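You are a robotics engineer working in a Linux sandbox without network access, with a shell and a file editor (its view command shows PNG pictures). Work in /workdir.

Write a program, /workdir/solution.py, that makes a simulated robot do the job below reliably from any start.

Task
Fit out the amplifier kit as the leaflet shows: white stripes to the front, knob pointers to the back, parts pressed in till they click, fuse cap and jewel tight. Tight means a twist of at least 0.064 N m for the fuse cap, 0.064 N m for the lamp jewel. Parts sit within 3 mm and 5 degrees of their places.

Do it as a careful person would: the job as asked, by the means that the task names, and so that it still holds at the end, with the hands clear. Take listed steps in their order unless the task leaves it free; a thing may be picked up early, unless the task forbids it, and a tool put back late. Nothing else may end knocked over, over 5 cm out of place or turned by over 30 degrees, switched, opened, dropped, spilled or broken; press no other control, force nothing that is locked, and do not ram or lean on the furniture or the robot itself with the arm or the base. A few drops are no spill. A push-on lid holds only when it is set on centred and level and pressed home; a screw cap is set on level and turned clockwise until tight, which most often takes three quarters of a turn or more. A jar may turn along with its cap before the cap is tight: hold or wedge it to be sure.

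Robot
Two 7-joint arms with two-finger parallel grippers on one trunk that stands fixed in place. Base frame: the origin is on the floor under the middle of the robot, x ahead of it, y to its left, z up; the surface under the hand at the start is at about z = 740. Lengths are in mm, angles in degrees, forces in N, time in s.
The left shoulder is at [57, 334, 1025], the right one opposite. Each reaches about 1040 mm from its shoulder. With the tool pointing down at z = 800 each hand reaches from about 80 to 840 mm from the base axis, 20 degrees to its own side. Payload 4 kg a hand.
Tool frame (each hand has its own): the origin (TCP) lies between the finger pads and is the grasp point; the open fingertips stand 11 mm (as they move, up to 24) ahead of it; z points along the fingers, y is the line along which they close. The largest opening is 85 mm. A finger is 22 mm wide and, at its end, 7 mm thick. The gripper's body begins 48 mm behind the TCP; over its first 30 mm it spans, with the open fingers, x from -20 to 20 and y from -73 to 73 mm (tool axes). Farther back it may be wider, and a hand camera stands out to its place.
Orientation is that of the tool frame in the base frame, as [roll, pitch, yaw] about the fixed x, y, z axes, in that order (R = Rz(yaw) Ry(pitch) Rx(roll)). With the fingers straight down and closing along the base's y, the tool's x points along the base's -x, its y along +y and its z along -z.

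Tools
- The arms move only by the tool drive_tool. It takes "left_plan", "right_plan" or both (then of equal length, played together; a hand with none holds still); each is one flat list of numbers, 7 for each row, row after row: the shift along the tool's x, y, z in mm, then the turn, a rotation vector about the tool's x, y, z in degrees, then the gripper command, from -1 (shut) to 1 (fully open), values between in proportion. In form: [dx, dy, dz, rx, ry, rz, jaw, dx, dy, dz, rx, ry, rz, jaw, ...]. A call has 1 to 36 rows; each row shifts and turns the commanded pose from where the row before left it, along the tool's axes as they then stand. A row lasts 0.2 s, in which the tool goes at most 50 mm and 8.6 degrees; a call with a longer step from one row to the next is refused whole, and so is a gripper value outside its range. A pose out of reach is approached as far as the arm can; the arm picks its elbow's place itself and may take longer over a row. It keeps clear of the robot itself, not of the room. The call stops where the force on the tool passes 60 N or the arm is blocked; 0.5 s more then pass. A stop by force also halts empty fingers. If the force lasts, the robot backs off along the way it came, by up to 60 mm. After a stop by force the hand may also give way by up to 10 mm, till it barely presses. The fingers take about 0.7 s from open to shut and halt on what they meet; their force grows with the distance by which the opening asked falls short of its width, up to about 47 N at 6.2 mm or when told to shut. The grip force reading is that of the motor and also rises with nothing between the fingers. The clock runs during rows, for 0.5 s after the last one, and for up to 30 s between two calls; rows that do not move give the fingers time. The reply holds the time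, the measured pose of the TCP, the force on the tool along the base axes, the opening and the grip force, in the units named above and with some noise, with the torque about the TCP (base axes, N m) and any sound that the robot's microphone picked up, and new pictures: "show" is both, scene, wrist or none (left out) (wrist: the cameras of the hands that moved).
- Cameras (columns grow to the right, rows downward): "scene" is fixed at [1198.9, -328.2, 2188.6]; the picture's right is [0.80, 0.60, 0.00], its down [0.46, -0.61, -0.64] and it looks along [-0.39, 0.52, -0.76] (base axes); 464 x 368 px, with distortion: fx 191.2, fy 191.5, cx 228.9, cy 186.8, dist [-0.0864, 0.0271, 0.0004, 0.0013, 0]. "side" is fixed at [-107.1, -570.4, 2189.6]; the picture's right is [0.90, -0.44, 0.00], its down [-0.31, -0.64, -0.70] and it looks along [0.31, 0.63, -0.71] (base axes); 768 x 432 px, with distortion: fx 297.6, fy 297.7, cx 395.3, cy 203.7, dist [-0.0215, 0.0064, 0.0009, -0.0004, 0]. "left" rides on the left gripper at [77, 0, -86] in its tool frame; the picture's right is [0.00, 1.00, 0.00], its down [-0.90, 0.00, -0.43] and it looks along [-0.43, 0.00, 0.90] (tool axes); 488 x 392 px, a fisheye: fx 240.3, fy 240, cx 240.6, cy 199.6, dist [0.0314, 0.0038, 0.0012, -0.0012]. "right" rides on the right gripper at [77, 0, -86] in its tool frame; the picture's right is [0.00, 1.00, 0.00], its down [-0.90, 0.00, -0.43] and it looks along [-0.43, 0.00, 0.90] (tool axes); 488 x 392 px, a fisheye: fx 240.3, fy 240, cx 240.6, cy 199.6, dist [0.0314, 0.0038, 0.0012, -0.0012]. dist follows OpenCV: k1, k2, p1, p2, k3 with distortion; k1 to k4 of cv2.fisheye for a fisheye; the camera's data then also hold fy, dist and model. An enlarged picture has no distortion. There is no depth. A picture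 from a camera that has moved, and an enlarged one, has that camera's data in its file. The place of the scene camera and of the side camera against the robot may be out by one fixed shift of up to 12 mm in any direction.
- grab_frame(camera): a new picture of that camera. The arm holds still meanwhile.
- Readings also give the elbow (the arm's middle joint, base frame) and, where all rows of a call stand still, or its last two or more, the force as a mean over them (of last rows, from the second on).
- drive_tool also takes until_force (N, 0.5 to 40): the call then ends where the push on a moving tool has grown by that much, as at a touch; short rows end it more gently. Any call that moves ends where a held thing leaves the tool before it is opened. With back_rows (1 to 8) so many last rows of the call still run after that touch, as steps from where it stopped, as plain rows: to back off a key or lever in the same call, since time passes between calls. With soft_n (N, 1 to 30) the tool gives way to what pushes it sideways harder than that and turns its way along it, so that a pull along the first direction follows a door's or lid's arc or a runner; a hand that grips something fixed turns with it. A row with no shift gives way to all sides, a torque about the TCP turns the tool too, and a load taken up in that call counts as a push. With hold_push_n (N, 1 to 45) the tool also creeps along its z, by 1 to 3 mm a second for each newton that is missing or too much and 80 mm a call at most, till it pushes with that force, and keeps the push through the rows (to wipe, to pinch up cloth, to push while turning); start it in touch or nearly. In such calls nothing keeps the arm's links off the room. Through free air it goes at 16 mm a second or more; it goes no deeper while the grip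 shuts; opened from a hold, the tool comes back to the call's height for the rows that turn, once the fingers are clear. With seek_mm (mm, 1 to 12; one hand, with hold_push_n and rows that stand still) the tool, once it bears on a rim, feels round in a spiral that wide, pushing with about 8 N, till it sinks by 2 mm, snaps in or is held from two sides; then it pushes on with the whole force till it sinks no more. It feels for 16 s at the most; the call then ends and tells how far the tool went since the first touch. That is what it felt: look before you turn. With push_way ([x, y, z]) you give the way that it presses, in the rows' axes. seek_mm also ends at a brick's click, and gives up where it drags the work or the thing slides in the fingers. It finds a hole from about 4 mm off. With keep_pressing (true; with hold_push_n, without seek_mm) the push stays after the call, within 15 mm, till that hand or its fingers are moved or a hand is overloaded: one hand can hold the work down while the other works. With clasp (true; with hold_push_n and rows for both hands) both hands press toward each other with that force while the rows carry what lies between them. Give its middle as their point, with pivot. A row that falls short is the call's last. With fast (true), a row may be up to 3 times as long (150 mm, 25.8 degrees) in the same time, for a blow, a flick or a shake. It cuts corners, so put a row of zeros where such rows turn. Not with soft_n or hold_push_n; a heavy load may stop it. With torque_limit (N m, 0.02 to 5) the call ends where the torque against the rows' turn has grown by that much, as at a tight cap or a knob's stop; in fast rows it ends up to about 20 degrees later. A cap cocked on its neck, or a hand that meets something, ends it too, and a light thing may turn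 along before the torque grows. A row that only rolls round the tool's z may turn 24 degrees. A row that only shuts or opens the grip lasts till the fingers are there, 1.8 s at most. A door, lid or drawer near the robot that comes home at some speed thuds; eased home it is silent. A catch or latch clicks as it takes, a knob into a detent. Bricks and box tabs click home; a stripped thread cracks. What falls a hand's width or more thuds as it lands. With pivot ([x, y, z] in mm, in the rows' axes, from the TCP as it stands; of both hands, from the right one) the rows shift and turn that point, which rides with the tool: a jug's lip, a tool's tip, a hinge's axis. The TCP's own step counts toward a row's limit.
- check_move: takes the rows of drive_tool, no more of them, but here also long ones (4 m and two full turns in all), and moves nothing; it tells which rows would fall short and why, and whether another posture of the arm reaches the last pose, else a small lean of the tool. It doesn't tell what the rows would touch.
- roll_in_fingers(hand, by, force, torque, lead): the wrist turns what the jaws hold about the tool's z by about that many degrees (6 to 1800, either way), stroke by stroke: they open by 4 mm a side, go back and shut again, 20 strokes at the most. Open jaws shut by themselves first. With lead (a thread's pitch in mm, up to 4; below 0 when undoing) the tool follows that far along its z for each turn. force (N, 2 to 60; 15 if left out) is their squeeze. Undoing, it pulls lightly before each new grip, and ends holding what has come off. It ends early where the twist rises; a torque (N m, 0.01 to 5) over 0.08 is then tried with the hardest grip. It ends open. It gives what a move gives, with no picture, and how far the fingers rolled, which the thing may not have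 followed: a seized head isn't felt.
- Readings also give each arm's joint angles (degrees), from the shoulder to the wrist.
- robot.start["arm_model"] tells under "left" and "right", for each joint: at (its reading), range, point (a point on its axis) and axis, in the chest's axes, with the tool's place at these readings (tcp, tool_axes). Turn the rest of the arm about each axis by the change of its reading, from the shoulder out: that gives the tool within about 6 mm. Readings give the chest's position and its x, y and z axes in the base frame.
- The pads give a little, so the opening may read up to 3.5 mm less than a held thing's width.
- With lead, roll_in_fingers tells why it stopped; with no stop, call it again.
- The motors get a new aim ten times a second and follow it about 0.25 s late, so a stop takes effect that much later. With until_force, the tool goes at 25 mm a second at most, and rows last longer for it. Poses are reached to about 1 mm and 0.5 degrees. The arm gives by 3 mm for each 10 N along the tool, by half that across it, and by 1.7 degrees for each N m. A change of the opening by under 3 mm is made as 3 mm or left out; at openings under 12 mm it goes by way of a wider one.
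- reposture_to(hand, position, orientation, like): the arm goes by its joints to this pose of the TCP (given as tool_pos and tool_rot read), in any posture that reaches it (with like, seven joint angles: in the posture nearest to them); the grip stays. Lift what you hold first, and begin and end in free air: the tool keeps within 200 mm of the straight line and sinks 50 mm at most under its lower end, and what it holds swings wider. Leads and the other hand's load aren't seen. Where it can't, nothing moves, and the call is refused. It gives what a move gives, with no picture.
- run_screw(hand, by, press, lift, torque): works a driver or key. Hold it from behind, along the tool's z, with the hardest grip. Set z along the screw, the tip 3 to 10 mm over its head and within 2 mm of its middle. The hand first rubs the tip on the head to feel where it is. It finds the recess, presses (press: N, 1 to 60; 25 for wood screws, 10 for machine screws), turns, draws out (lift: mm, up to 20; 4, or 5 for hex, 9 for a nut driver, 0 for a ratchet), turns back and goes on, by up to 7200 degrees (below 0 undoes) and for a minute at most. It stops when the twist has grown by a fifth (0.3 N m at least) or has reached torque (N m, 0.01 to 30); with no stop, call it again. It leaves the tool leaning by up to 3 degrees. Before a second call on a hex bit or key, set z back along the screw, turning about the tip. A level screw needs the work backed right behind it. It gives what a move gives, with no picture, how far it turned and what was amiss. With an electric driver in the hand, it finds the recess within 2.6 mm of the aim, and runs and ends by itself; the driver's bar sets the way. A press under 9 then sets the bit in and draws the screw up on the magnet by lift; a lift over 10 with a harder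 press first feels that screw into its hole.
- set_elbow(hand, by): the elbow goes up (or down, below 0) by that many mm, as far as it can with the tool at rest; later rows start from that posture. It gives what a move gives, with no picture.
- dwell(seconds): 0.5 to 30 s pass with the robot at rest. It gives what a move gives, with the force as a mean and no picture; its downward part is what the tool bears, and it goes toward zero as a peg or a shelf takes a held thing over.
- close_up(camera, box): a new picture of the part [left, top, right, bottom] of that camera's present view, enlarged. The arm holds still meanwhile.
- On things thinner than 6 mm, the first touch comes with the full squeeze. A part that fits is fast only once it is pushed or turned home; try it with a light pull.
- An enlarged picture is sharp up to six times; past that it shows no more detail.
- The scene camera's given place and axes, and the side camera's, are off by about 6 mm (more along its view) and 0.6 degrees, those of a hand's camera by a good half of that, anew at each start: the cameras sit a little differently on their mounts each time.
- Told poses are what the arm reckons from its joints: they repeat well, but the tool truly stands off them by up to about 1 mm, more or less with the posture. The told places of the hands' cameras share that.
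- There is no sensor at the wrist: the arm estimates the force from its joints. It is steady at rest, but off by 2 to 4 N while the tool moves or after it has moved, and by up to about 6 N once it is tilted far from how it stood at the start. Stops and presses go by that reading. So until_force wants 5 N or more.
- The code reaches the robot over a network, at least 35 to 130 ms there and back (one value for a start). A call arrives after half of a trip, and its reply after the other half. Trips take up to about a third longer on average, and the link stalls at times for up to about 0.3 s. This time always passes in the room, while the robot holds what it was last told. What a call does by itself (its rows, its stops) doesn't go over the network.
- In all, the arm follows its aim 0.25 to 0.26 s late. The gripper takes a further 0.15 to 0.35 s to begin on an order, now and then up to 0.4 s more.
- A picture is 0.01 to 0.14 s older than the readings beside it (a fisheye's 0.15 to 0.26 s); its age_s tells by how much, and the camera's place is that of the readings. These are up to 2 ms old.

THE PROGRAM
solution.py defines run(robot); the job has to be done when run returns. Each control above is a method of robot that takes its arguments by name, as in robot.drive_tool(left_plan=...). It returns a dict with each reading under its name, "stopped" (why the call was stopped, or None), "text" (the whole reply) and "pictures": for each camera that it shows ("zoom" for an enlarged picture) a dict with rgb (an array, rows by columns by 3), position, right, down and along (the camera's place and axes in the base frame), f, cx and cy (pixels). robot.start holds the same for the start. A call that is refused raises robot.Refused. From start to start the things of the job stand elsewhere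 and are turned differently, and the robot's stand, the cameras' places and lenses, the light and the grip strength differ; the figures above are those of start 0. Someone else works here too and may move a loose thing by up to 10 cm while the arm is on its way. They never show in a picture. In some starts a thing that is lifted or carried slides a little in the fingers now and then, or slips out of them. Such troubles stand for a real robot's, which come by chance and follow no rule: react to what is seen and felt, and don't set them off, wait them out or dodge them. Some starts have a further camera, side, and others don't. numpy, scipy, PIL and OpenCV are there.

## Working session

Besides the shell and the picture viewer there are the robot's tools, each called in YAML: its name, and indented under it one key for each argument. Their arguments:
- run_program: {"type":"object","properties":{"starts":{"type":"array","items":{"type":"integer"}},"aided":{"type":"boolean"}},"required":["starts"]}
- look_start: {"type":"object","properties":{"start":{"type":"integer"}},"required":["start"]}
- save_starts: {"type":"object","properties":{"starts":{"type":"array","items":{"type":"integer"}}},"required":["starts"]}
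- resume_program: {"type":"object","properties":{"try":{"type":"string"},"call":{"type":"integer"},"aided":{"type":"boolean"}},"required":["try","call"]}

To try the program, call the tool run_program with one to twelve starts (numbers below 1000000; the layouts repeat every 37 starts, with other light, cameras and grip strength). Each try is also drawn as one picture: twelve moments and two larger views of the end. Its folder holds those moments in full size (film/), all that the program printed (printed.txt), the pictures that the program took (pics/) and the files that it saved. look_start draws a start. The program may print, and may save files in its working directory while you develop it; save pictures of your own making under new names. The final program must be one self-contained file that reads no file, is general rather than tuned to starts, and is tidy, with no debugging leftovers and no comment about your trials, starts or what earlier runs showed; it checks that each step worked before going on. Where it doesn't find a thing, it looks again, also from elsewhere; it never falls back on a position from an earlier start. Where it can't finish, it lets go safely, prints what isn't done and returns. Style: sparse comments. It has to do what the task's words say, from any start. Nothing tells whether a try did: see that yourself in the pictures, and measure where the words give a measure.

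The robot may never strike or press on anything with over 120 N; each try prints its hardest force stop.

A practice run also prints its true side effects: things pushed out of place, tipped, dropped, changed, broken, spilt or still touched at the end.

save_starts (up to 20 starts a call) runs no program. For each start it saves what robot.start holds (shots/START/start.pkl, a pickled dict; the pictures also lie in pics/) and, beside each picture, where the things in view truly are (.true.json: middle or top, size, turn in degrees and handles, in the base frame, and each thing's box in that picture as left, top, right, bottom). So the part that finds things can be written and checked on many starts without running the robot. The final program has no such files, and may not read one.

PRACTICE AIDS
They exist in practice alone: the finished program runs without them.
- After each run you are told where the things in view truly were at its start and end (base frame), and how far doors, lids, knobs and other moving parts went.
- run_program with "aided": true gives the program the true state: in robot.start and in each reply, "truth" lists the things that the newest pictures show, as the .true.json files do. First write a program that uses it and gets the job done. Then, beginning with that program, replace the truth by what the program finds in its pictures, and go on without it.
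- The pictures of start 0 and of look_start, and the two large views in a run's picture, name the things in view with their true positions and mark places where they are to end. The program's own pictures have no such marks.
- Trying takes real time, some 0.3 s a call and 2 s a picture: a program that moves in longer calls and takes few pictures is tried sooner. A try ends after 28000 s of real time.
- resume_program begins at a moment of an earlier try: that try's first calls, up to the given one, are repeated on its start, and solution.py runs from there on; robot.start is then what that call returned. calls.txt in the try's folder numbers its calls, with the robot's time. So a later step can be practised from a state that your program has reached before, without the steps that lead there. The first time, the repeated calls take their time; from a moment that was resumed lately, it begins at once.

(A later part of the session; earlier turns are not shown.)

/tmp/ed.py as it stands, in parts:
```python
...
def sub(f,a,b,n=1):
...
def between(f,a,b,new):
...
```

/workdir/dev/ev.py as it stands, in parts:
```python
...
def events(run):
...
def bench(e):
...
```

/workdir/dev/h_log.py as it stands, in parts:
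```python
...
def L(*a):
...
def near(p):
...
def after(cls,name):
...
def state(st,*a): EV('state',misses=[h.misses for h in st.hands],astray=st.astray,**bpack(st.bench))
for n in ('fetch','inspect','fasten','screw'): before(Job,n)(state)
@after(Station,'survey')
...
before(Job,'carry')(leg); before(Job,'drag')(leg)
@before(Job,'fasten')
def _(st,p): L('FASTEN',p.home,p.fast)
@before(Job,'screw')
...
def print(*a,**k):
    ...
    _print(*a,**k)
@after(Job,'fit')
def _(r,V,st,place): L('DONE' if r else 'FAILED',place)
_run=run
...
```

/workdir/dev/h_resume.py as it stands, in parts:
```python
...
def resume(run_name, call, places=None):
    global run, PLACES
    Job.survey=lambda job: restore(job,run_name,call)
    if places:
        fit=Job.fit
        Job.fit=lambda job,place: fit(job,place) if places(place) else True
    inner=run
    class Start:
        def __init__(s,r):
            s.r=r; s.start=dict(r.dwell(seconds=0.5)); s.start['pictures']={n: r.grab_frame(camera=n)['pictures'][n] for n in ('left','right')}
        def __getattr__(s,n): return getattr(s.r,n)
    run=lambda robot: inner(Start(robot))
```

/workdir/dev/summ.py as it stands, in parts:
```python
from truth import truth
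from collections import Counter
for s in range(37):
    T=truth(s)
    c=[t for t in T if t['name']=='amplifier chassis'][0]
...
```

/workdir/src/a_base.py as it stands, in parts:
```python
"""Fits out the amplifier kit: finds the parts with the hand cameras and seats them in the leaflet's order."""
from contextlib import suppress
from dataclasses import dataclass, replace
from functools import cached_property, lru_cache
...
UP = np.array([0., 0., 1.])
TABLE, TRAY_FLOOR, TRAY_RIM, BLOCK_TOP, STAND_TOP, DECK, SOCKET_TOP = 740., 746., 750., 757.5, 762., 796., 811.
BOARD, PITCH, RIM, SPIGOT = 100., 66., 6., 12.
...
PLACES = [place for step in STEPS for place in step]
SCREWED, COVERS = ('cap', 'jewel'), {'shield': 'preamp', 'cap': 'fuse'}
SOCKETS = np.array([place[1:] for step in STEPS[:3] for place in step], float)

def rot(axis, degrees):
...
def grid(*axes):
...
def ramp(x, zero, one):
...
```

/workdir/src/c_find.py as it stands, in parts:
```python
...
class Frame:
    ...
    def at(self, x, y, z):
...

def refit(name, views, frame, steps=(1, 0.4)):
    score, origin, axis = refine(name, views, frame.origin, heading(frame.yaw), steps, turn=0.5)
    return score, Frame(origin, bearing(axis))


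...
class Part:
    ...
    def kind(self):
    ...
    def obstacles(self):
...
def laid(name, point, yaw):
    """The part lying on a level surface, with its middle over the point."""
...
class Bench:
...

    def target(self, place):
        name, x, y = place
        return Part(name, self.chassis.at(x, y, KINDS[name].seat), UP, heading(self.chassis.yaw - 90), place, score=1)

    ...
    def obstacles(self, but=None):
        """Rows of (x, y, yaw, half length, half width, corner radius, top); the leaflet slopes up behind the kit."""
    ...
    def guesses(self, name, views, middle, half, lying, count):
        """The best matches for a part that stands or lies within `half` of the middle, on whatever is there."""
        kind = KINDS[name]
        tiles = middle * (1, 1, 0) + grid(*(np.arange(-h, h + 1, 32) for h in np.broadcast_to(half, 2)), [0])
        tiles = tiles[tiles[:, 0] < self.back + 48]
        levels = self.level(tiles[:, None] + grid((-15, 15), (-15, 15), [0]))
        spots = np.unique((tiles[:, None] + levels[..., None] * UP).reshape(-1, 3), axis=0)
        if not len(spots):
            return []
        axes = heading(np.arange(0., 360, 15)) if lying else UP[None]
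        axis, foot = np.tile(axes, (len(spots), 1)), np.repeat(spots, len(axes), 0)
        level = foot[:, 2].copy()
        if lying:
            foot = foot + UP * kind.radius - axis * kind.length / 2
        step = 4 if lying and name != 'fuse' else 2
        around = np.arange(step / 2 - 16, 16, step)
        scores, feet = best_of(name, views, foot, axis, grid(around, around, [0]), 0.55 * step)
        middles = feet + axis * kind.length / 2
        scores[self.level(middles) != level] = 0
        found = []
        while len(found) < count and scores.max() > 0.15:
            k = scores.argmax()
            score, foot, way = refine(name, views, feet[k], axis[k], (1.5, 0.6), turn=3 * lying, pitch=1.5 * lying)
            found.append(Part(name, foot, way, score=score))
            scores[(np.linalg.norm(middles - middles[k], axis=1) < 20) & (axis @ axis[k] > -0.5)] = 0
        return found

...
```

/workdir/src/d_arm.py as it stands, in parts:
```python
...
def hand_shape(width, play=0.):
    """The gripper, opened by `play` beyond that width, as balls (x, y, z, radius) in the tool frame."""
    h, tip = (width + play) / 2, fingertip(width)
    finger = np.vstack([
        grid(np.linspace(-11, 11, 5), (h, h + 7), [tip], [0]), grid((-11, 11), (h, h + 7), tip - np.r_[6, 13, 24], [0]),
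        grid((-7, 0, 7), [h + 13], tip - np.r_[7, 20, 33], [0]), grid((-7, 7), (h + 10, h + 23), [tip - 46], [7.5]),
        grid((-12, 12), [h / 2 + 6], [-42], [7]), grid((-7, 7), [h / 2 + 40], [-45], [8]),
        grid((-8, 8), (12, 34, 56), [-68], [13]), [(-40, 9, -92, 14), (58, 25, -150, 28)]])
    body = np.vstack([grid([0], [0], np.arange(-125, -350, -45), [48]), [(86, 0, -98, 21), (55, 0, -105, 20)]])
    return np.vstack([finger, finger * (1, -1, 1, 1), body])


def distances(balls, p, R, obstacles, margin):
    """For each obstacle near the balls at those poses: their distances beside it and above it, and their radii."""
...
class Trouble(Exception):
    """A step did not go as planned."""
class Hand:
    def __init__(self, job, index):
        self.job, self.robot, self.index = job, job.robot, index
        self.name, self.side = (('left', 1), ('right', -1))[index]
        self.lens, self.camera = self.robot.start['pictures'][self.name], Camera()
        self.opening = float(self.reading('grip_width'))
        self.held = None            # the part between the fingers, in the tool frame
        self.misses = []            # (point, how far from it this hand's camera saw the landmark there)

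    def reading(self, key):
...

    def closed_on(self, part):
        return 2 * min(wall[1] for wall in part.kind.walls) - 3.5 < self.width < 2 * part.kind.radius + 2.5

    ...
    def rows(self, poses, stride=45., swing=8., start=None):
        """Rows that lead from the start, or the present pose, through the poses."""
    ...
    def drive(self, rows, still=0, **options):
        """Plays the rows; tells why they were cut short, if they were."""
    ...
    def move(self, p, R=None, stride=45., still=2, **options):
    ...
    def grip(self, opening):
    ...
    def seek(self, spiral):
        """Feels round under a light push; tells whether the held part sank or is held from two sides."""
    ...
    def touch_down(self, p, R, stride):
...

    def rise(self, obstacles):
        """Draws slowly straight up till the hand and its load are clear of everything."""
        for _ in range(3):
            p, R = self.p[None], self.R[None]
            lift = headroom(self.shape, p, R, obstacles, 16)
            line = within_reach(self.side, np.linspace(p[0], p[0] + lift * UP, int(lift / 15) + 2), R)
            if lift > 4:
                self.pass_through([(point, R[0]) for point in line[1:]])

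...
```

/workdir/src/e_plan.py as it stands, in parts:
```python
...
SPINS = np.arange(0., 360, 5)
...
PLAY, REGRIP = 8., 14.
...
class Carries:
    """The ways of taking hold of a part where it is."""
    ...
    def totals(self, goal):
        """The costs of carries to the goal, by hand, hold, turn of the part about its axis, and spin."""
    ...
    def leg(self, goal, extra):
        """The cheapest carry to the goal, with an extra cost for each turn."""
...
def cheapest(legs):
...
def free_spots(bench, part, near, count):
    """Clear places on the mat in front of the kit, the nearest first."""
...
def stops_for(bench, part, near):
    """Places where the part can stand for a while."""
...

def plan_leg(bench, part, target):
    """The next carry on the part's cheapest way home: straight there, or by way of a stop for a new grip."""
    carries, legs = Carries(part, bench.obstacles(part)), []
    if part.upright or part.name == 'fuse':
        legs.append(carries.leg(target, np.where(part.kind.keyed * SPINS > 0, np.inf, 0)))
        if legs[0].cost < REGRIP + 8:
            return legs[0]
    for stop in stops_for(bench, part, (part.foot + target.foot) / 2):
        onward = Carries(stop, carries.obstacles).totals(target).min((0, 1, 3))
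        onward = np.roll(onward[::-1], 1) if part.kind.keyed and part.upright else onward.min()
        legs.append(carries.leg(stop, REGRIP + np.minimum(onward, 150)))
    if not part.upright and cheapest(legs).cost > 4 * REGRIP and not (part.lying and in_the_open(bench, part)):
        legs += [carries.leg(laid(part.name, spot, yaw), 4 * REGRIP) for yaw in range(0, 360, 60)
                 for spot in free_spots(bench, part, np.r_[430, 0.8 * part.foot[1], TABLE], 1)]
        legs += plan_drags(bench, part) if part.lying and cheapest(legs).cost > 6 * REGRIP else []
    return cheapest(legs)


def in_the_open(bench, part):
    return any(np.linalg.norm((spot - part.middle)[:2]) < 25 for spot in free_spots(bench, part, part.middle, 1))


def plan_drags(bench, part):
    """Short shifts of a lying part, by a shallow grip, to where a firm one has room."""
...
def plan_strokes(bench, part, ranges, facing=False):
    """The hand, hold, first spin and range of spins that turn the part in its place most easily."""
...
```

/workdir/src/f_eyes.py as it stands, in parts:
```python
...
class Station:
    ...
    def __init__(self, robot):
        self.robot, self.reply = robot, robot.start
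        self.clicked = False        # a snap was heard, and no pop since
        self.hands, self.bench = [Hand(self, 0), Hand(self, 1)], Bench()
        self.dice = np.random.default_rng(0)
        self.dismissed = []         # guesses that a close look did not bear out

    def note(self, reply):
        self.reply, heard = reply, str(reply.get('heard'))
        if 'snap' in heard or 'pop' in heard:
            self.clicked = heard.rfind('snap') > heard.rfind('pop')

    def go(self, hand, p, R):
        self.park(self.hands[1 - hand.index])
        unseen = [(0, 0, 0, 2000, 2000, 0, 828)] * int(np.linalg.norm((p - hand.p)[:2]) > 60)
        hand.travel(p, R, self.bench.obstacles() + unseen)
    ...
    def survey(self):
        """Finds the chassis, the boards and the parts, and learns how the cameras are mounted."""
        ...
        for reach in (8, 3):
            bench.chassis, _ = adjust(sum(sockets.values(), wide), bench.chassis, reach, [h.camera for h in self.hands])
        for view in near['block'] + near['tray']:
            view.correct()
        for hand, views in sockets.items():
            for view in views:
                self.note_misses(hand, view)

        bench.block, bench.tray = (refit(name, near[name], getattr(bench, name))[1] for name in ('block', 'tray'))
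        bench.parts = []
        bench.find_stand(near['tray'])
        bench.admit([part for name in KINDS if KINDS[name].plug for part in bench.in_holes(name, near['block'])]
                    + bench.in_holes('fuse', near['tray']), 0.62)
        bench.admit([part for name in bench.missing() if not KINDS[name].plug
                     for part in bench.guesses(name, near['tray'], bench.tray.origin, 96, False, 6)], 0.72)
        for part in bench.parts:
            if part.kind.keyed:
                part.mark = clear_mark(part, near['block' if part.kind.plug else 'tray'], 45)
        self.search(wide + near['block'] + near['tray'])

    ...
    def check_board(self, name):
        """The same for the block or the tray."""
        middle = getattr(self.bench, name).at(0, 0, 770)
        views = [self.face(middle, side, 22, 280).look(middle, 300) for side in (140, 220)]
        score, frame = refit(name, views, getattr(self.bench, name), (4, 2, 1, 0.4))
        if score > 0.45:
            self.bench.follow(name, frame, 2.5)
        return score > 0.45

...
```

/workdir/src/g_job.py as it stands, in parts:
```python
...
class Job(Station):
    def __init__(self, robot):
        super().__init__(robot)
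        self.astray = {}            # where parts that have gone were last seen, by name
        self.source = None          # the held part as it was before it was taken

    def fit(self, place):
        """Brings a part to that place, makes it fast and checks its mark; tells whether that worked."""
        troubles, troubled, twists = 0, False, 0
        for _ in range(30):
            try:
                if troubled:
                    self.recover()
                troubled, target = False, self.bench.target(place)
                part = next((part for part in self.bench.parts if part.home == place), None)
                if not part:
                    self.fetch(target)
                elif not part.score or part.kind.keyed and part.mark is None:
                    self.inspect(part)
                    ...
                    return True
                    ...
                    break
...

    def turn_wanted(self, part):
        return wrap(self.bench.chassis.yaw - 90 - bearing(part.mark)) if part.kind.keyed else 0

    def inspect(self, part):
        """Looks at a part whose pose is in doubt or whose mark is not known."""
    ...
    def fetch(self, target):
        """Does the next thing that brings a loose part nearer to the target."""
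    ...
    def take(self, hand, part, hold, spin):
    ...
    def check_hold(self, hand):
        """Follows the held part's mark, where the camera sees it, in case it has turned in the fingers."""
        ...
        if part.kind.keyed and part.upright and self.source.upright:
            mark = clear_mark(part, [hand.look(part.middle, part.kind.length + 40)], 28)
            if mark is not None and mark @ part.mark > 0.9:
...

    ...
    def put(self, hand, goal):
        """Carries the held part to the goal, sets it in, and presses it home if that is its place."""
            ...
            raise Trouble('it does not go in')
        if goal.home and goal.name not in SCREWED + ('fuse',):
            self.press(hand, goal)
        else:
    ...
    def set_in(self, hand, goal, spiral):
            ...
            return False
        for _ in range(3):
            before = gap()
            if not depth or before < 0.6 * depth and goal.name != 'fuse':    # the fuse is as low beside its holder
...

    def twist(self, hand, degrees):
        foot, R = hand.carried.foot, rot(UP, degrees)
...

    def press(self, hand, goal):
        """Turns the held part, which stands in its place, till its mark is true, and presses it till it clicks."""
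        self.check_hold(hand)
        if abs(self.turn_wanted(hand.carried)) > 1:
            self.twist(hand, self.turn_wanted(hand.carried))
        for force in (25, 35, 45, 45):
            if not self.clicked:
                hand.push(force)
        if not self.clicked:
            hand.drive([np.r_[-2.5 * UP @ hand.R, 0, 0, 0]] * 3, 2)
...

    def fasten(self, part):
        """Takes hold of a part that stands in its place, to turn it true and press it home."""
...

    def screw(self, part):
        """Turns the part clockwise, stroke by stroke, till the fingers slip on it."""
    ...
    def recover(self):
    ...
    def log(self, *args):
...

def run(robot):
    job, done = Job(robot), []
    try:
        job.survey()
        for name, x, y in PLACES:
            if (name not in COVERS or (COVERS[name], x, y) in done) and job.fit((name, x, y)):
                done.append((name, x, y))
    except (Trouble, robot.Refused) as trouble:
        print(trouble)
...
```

```bash
cd /workdir && cat > /tmp/e2.py <<'E'
from ed import *
c,d,e,f,g='c_find.py','d_arm.py','e_plan.py','f_eyes.py','g_job.py'
sub(f,'''        bench.block, bench.tray = (refit(name, near[name], getattr(bench, name))[1] for name in ('block', 'tray'))
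''','''        bench.block, bench.tray = (refit(name, near[name], getattr(bench, name))[1] for name in ('block', 'tray'))
''')
sub(c,"def refit(name, views, frame, steps=(1, 0.4)):","def refit(name, views, frame, steps=(4, 2, 1, 0.4)):")
sub(f,"refit(name, views, getattr(self.bench, name), (4, 2, 1, 0.4))","refit(name, views, getattr(self.bench, name))")
sub(f,"near['block' if part.kind.plug else 'tray'], 45)","near['block' if part.kind.plug else 'tray'], 25)")
sub(c,'''            foot = foot + UP * kind.radius - axis * kind.length / 2
''','''            foot = foot + UP * kind.radius - axis * kind.length / 2
        elif kind.plug:
            foot[level == BLOCK_TOP] -= SPIGOT * UP
''')
sub(d,'''        grid((-8, 8), (12, 34, 56), [-68], [13]), [(-40, 9, -92, 14), (58, 25, -150, 28)]])''',
'''        grid((-13, 13), (10, 22), [-55], [7]), grid((-8, 8), (12, 34, 56), [-68], [13]),
        [(-40, 9, -92, 14), (58, 25, -150, 28)]])''')
between(e,"def plan_leg(","def in_the_open(",'''def plan_leg(bench, part, target):
    """The next carry on the part's cheapest way home: straight there, or by way of stops for a new grip."""
    carries, legs, stops = Carries(part, bench.obstacles(part)), [], []
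    if part.upright or part.name == 'fuse':
        legs.append(carries.leg(target, np.where(part.kind.keyed * SPINS > 0, np.inf, 0)))
        if legs[0].cost < REGRIP + 8:
            return legs[0]
    for stop in stops_for(bench, part, (part.foot + target.foot) / 2):
        onward = Carries(stop, carries.obstacles).totals(target).min((0, 1, 3))
        onward = np.roll(onward[::-1], 1) if part.kind.keyed and part.upright else onward.min()
        stops.append((stop, REGRIP + np.minimum(onward, 150)))
    legs += [carries.leg(*stop) for stop in stops]
    if not part.upright and cheapest(legs).cost > 4 * REGRIP:
        for spot, yaw in product(free_spots(bench, part, np.r_[430, 0.7 * part.foot[1], TABLE], 1), range(0, 360, 45)):
            rest = Carries(laid(part.name, spot, yaw), carries.obstacles)
            legs.append(carries.leg(rest.part, 2.5 * REGRIP + cheapest(rest.leg(*stop) for stop in stops).cost))
    if part.lying and cheapest(legs).cost > 6 * REGRIP and not in_the_open(bench, part):
        legs += plan_drags(bench, part)
    return cheapest(legs)


''')
sub(g,"part.kind.length + 40)], 28)","part.kind.length + 40)], 22)")
# sounds
sub(f,"        self.clicked = False        # a snap was heard, and no pop since\n",
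"        self.clicked = False        # a snap was heard, and no pop since\n        self.shaken = []            # pressed parts that a hand was near when something popped\n")
sub(f,'''            self.clicked = heard.rfind('snap') > heard.rfind('pop')
''','''            self.clicked = heard.rfind('snap') > heard.rfind('pop')
        if 'pop' in heard and not any(hand.pulling for hand in self.hands):
            pressed = [part for part in self.bench.parts if part.fast and part.name in PRESSED]
            self.shaken += sorted(pressed, key=lambda part: min(hand.distance(part) for hand in self.hands))[:2]
''')
sub('a_base.py',"SCREWED, COVERS = ('cap', 'jewel'), {'shield': 'preamp', 'cap': 'fuse'}\n",
"PRESSED, SCREWED = ('rectifier', 'output', 'capacitor', 'preamp', 'shield', 'knob'), ('cap', 'jewel')\nCOVERS = {'shield': 'preamp', 'cap': 'fuse'}\n")
sub(d,"        self.misses = []            #","        self.pulling = False        # it is drawing that part off its seat\n        self.misses = []            #")
sub(d,"    def closed_on(",'''    def distance(self, part):
        gaps = distances(self.shape, self.p[None], self.R[None], part.obstacles(), 1000)
        return min((np.hypot(beside, np.maximum(above, 0)) - size).min() for beside, above, size in gaps)

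    def closed_on(''')
between(g,"    def fit(self, place):","    def turn_wanted(",'''    def work(self):
        """Goes through the places in the leaflet's order, and back to any that comes undone."""
        steps, troubles = Counter(), Counter()
        while places := [place for place in PLACES if self.is_due(place) and steps[place] < 40 and troubles[place] < 7]:
            place = places[0]
            steps[place] += 1
            try:
                self.advance(place)
            except (Trouble, self.robot.Refused) as trouble:
                print(f'{place[0]}: {trouble}')
                troubles[place] += 1
                with suppress(Trouble, self.robot.Refused):
                    self.recover()
            for part in self.shaken:
                if not self.is_covered(part):
                    part.fast, part.mark = False, None
            self.shaken = []

    def is_covered(self, part):
        return any(self.bench.at((cover, *part.home[1:])) for cover in COVERS if COVERS[cover] == part.name)

    def is_done(self, place):
        part = self.bench.at(place)
        if not (part and part.score and part.fast) or part.kind.keyed and part.mark is None:
            return False
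        return abs(self.turn_wanted(part)) < (3 if self.reseated[place] < 3 else 4.5)

    def is_due(self, place):
        name, x, y = place
        return not self.is_done(place) and (name not in COVERS or self.is_done((COVERS[name], x, y)))

    def advance(self, place):
        part = self.bench.at(place)
        if not part:
            self.fetch(self.bench.target(place))
        elif not part.score or part.kind.keyed and part.mark is None:
            self.inspect(part)
        elif part.name in SCREWED:
            self.screw(part)
        elif part.name in PRESSED:
            self.reseat(part)
        else:
            part.fast = True

''')
sub(g,"        self.source = None          # the held part as it was before it was taken\n","        self.source = None          # the held part as it was before it was taken\n        self.reseated = Counter()\n")
sub('a_base.py',"from contextlib import suppress\n","from collections import Counter\nfrom contextlib import suppress\n")
sub(c,"    def target(self, place):",'''    def at(self, place):
        return next((part for part in self.parts if part.home == place), None)

    def target(self, place):''')
sub(g,"        if goal.home and goal.name not in SCREWED + ('fuse',):\n","        if goal.home and goal.name in PRESSED:\n")
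between(g,"        for _ in range(3):\n            before = gap()","    def twist(",'''        first = gap()
        if goal.name == 'shield' and depth:
            hand.peck(p, R, depth)
        elif depth:
            for _ in range(3):
                before = gap()
                if before < 0.6 * depth and goal.name != 'fuse':    # the fuse is as low beside its holder
                    break
                if not hand.seek(spiral):
                    return False
                if before - gap() < 2:
                    break
        if depth and gap() > depth - 2 and (goal.name in COVERS or first - gap() < 0.6 * depth) and not self.clicked:
            return False
        hand.held.foot = hand.held.foot + (1 - gap()) * UP @ hand.R
        return True

''')
sub(d,"    def rise(",'''    def peck(self, p, R, depth):
        """Sets the held part down lightly, each time where its place most likely is, till it sinks in."""
        shifts = grid(*[np.arange(-5, 5.1, 0.25)] * 2, [0])
        odds = np.exp(-(shifts ** 2).sum(1) / 6)
        for _ in range(30):
            gap = self.p[2] - p[2]
            if gap < depth - 2:
                return
            ruled_out = 2. if gap > 2 * depth else 0.7
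            odds *= ramp(np.linalg.norm((p + shifts - self.p)[:, :2], axis=1), -0.1, 1.4 * ruled_out) ** 2
            aim = p + shifts[odds.argmax()]
            self.drive(self.rows([(self.p + 4 * UP, self.R), (aim + (gap + 4) * UP, R)]), 1)
            self.touch_down(aim - 10 * UP, R, 2.5)

    def rise(''')
between(g,"    def twist(","        for force in (25",'''    def press(self, hand, goal):
        """Turns the held part, which stands in its place, till its mark is true, and presses it till it clicks."""
        self.check_hold(hand)
        part = hand.carried
        if abs(self.turn_wanted(part)) > 1:
            R = rot(UP, self.turn_wanted(part))
            hand.move(part.foot + R @ (hand.p - part.foot), R @ hand.R)
''')
sub(g,'''        if not self.clicked:
            raise Trouble('it does not click')
''','''        if self.shaken and goal.name in COVERS:
            raise Trouble('the valve under it has come loose')
        if not self.clicked:
            raise Trouble('it does not click')
''')
between(g,"    def fasten(","    def screw(",'''    def reseat(self, part):
        """Draws a part that is loose or turned off its seat, and puts it in anew."""
        index, hold, spin, _ = plan_strokes(self.bench, part, [10], facing=True)
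        hand = self.hands[index]
        self.reseated[part.home] += 1
        self.take(hand, part, hold, spin - 5)
        self.pull(hand)
        self.put(hand, self.bench.target(part.home))

    def pull(self, hand):
        start, hand.pulling = hand.p, True
        for _ in range(12):
            if hand.p[2] < start[2] + 5:
                hand.drive([np.r_[2 * UP @ hand.R, 0, 0, 0]] * 2, 2)
                self.log('  pull', hand.p - start, hand.reading('wrist_force'))
        hand.pulling = False

''')
between(g,"def run(robot):","    except (Trouble, robot.Refused) as trouble:",'''def run(robot):
    job = Job(robot)
    try:
        job.survey()
        job.work()
''')
sub(g,'''    for name, x, y in PLACES:
        if (name, x, y) not in done:
''','''    for name, x, y in PLACES:
        if not job.is_done((name, x, y)):
''')
E
cd /tmp && python e2.py && cd /workdir && python - <<'E'
s=open('dev/h_log.py').read()
s=s.replace("('fetch','inspect','fasten','screw')","('fetch','inspect','reseat','screw')").replace("@before(Job,'fasten')\ndef _(st,p): L('FASTEN'","@before(Job,'reseat')\ndef _(st,p): L('RESEAT'")
s=s.replace("@after(Job,'fit')\ndef _(r,V,st,place): L('DONE' if r else 'FAILED',place)","@after(Job,'advance')\ndef _(r,V,st,place):\n    if st.is_done(place): L('DONE',place)\n    if st.shaken: L('SHAKEN',[p.home for p in st.shaken])")
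open('dev/h_log.py','w').write(s)
s=open('dev/h_resume.py').read()
s=s.replace("""        fit=Job.fit
        Job.fit=lambda job,place: fit(job,place) if places(place) else True""","""        due=Job.is_due
        Job.is_due=lambda job,place: places(place) and due(job,place)""")
open('dev/h_resume.py','w').write(s)
E
dev/build.sh h_log.py; awk 'length>120{print FILENAME": "FNR}' src/*.py; cd dev; python t37.py 2>&1 | cut -c1-200 | grep -v "^ \[\|^\[\[" | head -12; python - <<'E'
from ev import *
E=events('034_start0'); s=[e for e in E if e['kind']=='state' and e['call']>=329][0]; b=bench(s)
p=[p for p in b.parts if p.name=='preamp' and not p.home][0]; t=time.time(); l=plan_leg(b,p,b.target(('preamp',90,-4))); print(l.cost,l.hand,l.hold,l.goal,time.time()-t)
E
```

```text
Traceback (most recent call last):
  File "/workdir/dev/t37.py", line 13, in <module>
    i,hold,spin,sweep=plan_strokes(b,p,(20,30,45,60,90,120)); print(run,p.foot,i,hold,spin,sweep)
                      ~~~~~~~~~~~~^^^^^^^^^^^^^^^^^^^^^^^^^^
  File "/workdir/dev/main.py", line 1278, in plan_strokes
    raise Trouble(f'no hand can turn the {part.name}')
main.Trouble: no hand can turn the jewel
59.140236 0 [90.    6.53 50.    3.03] Part(name='preamp', foot=array([404.02, 360.  , 755.5 ]), axis=array([ 1.  ,  0.  , -0.03]), mark=array([0.03, 0.  , 1.  ]), home=None, fast=False, score=0.0, failures=()) 7.709461212158203
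```

```bash
cd /workdir; wc -l src/*.py; cat dev/build.sh; ls dev
```

```text
  112 src/a_base.py
  260 src/b_vision.py
  418 src/c_find.py
  311 src/d_arm.py
  178 src/e_plan.py
  229 src/f_eyes.py
  353 src/g_job.py
 1861 total
#!/bin/bash
cd /workdir; cat src/[a-y]_*.py > dev/main.py
if [ "$1" == "final" ]; then cp dev/main.py solution.py; else cat dev/main.py ${1:+dev/$1} > solution.py; fi
a.png
b.png
ba.pkl
ba.py
ba2.py
build.sh
cam.py
cases.pkl
draw.py
ds.py
ev.py
f1.pkl
f2.pkl
fake.py
h_log.py
h_resume.py
h_survey.py
head.py
hw.pkl
lay.py
laysum.sh
lib0.py
main.py
map.py
mk.pkl
mk.py
mon.sh
mont.py
reach.py
rows.pkl
summ.py
sv.py
t1.py
t10.py
t11.py
t12.py
t13.py
t14.py
t15.py
t16.py
t17.py
t18.py
t19.py
t2.py
t20.py
t21.py
t22.py
t23.py
t24.py
t25.py
t26.py
t27.py
t28.py
t29.py
t3.py
t30.py
t31.py
t32.py
t33.py
t34.py
t35.py
t36.py
t37.py
t38.py
t4.py
t5.py
t6.py
t7.py
t8.py
t9.py
tr.py
truth.py
x_a.py
```

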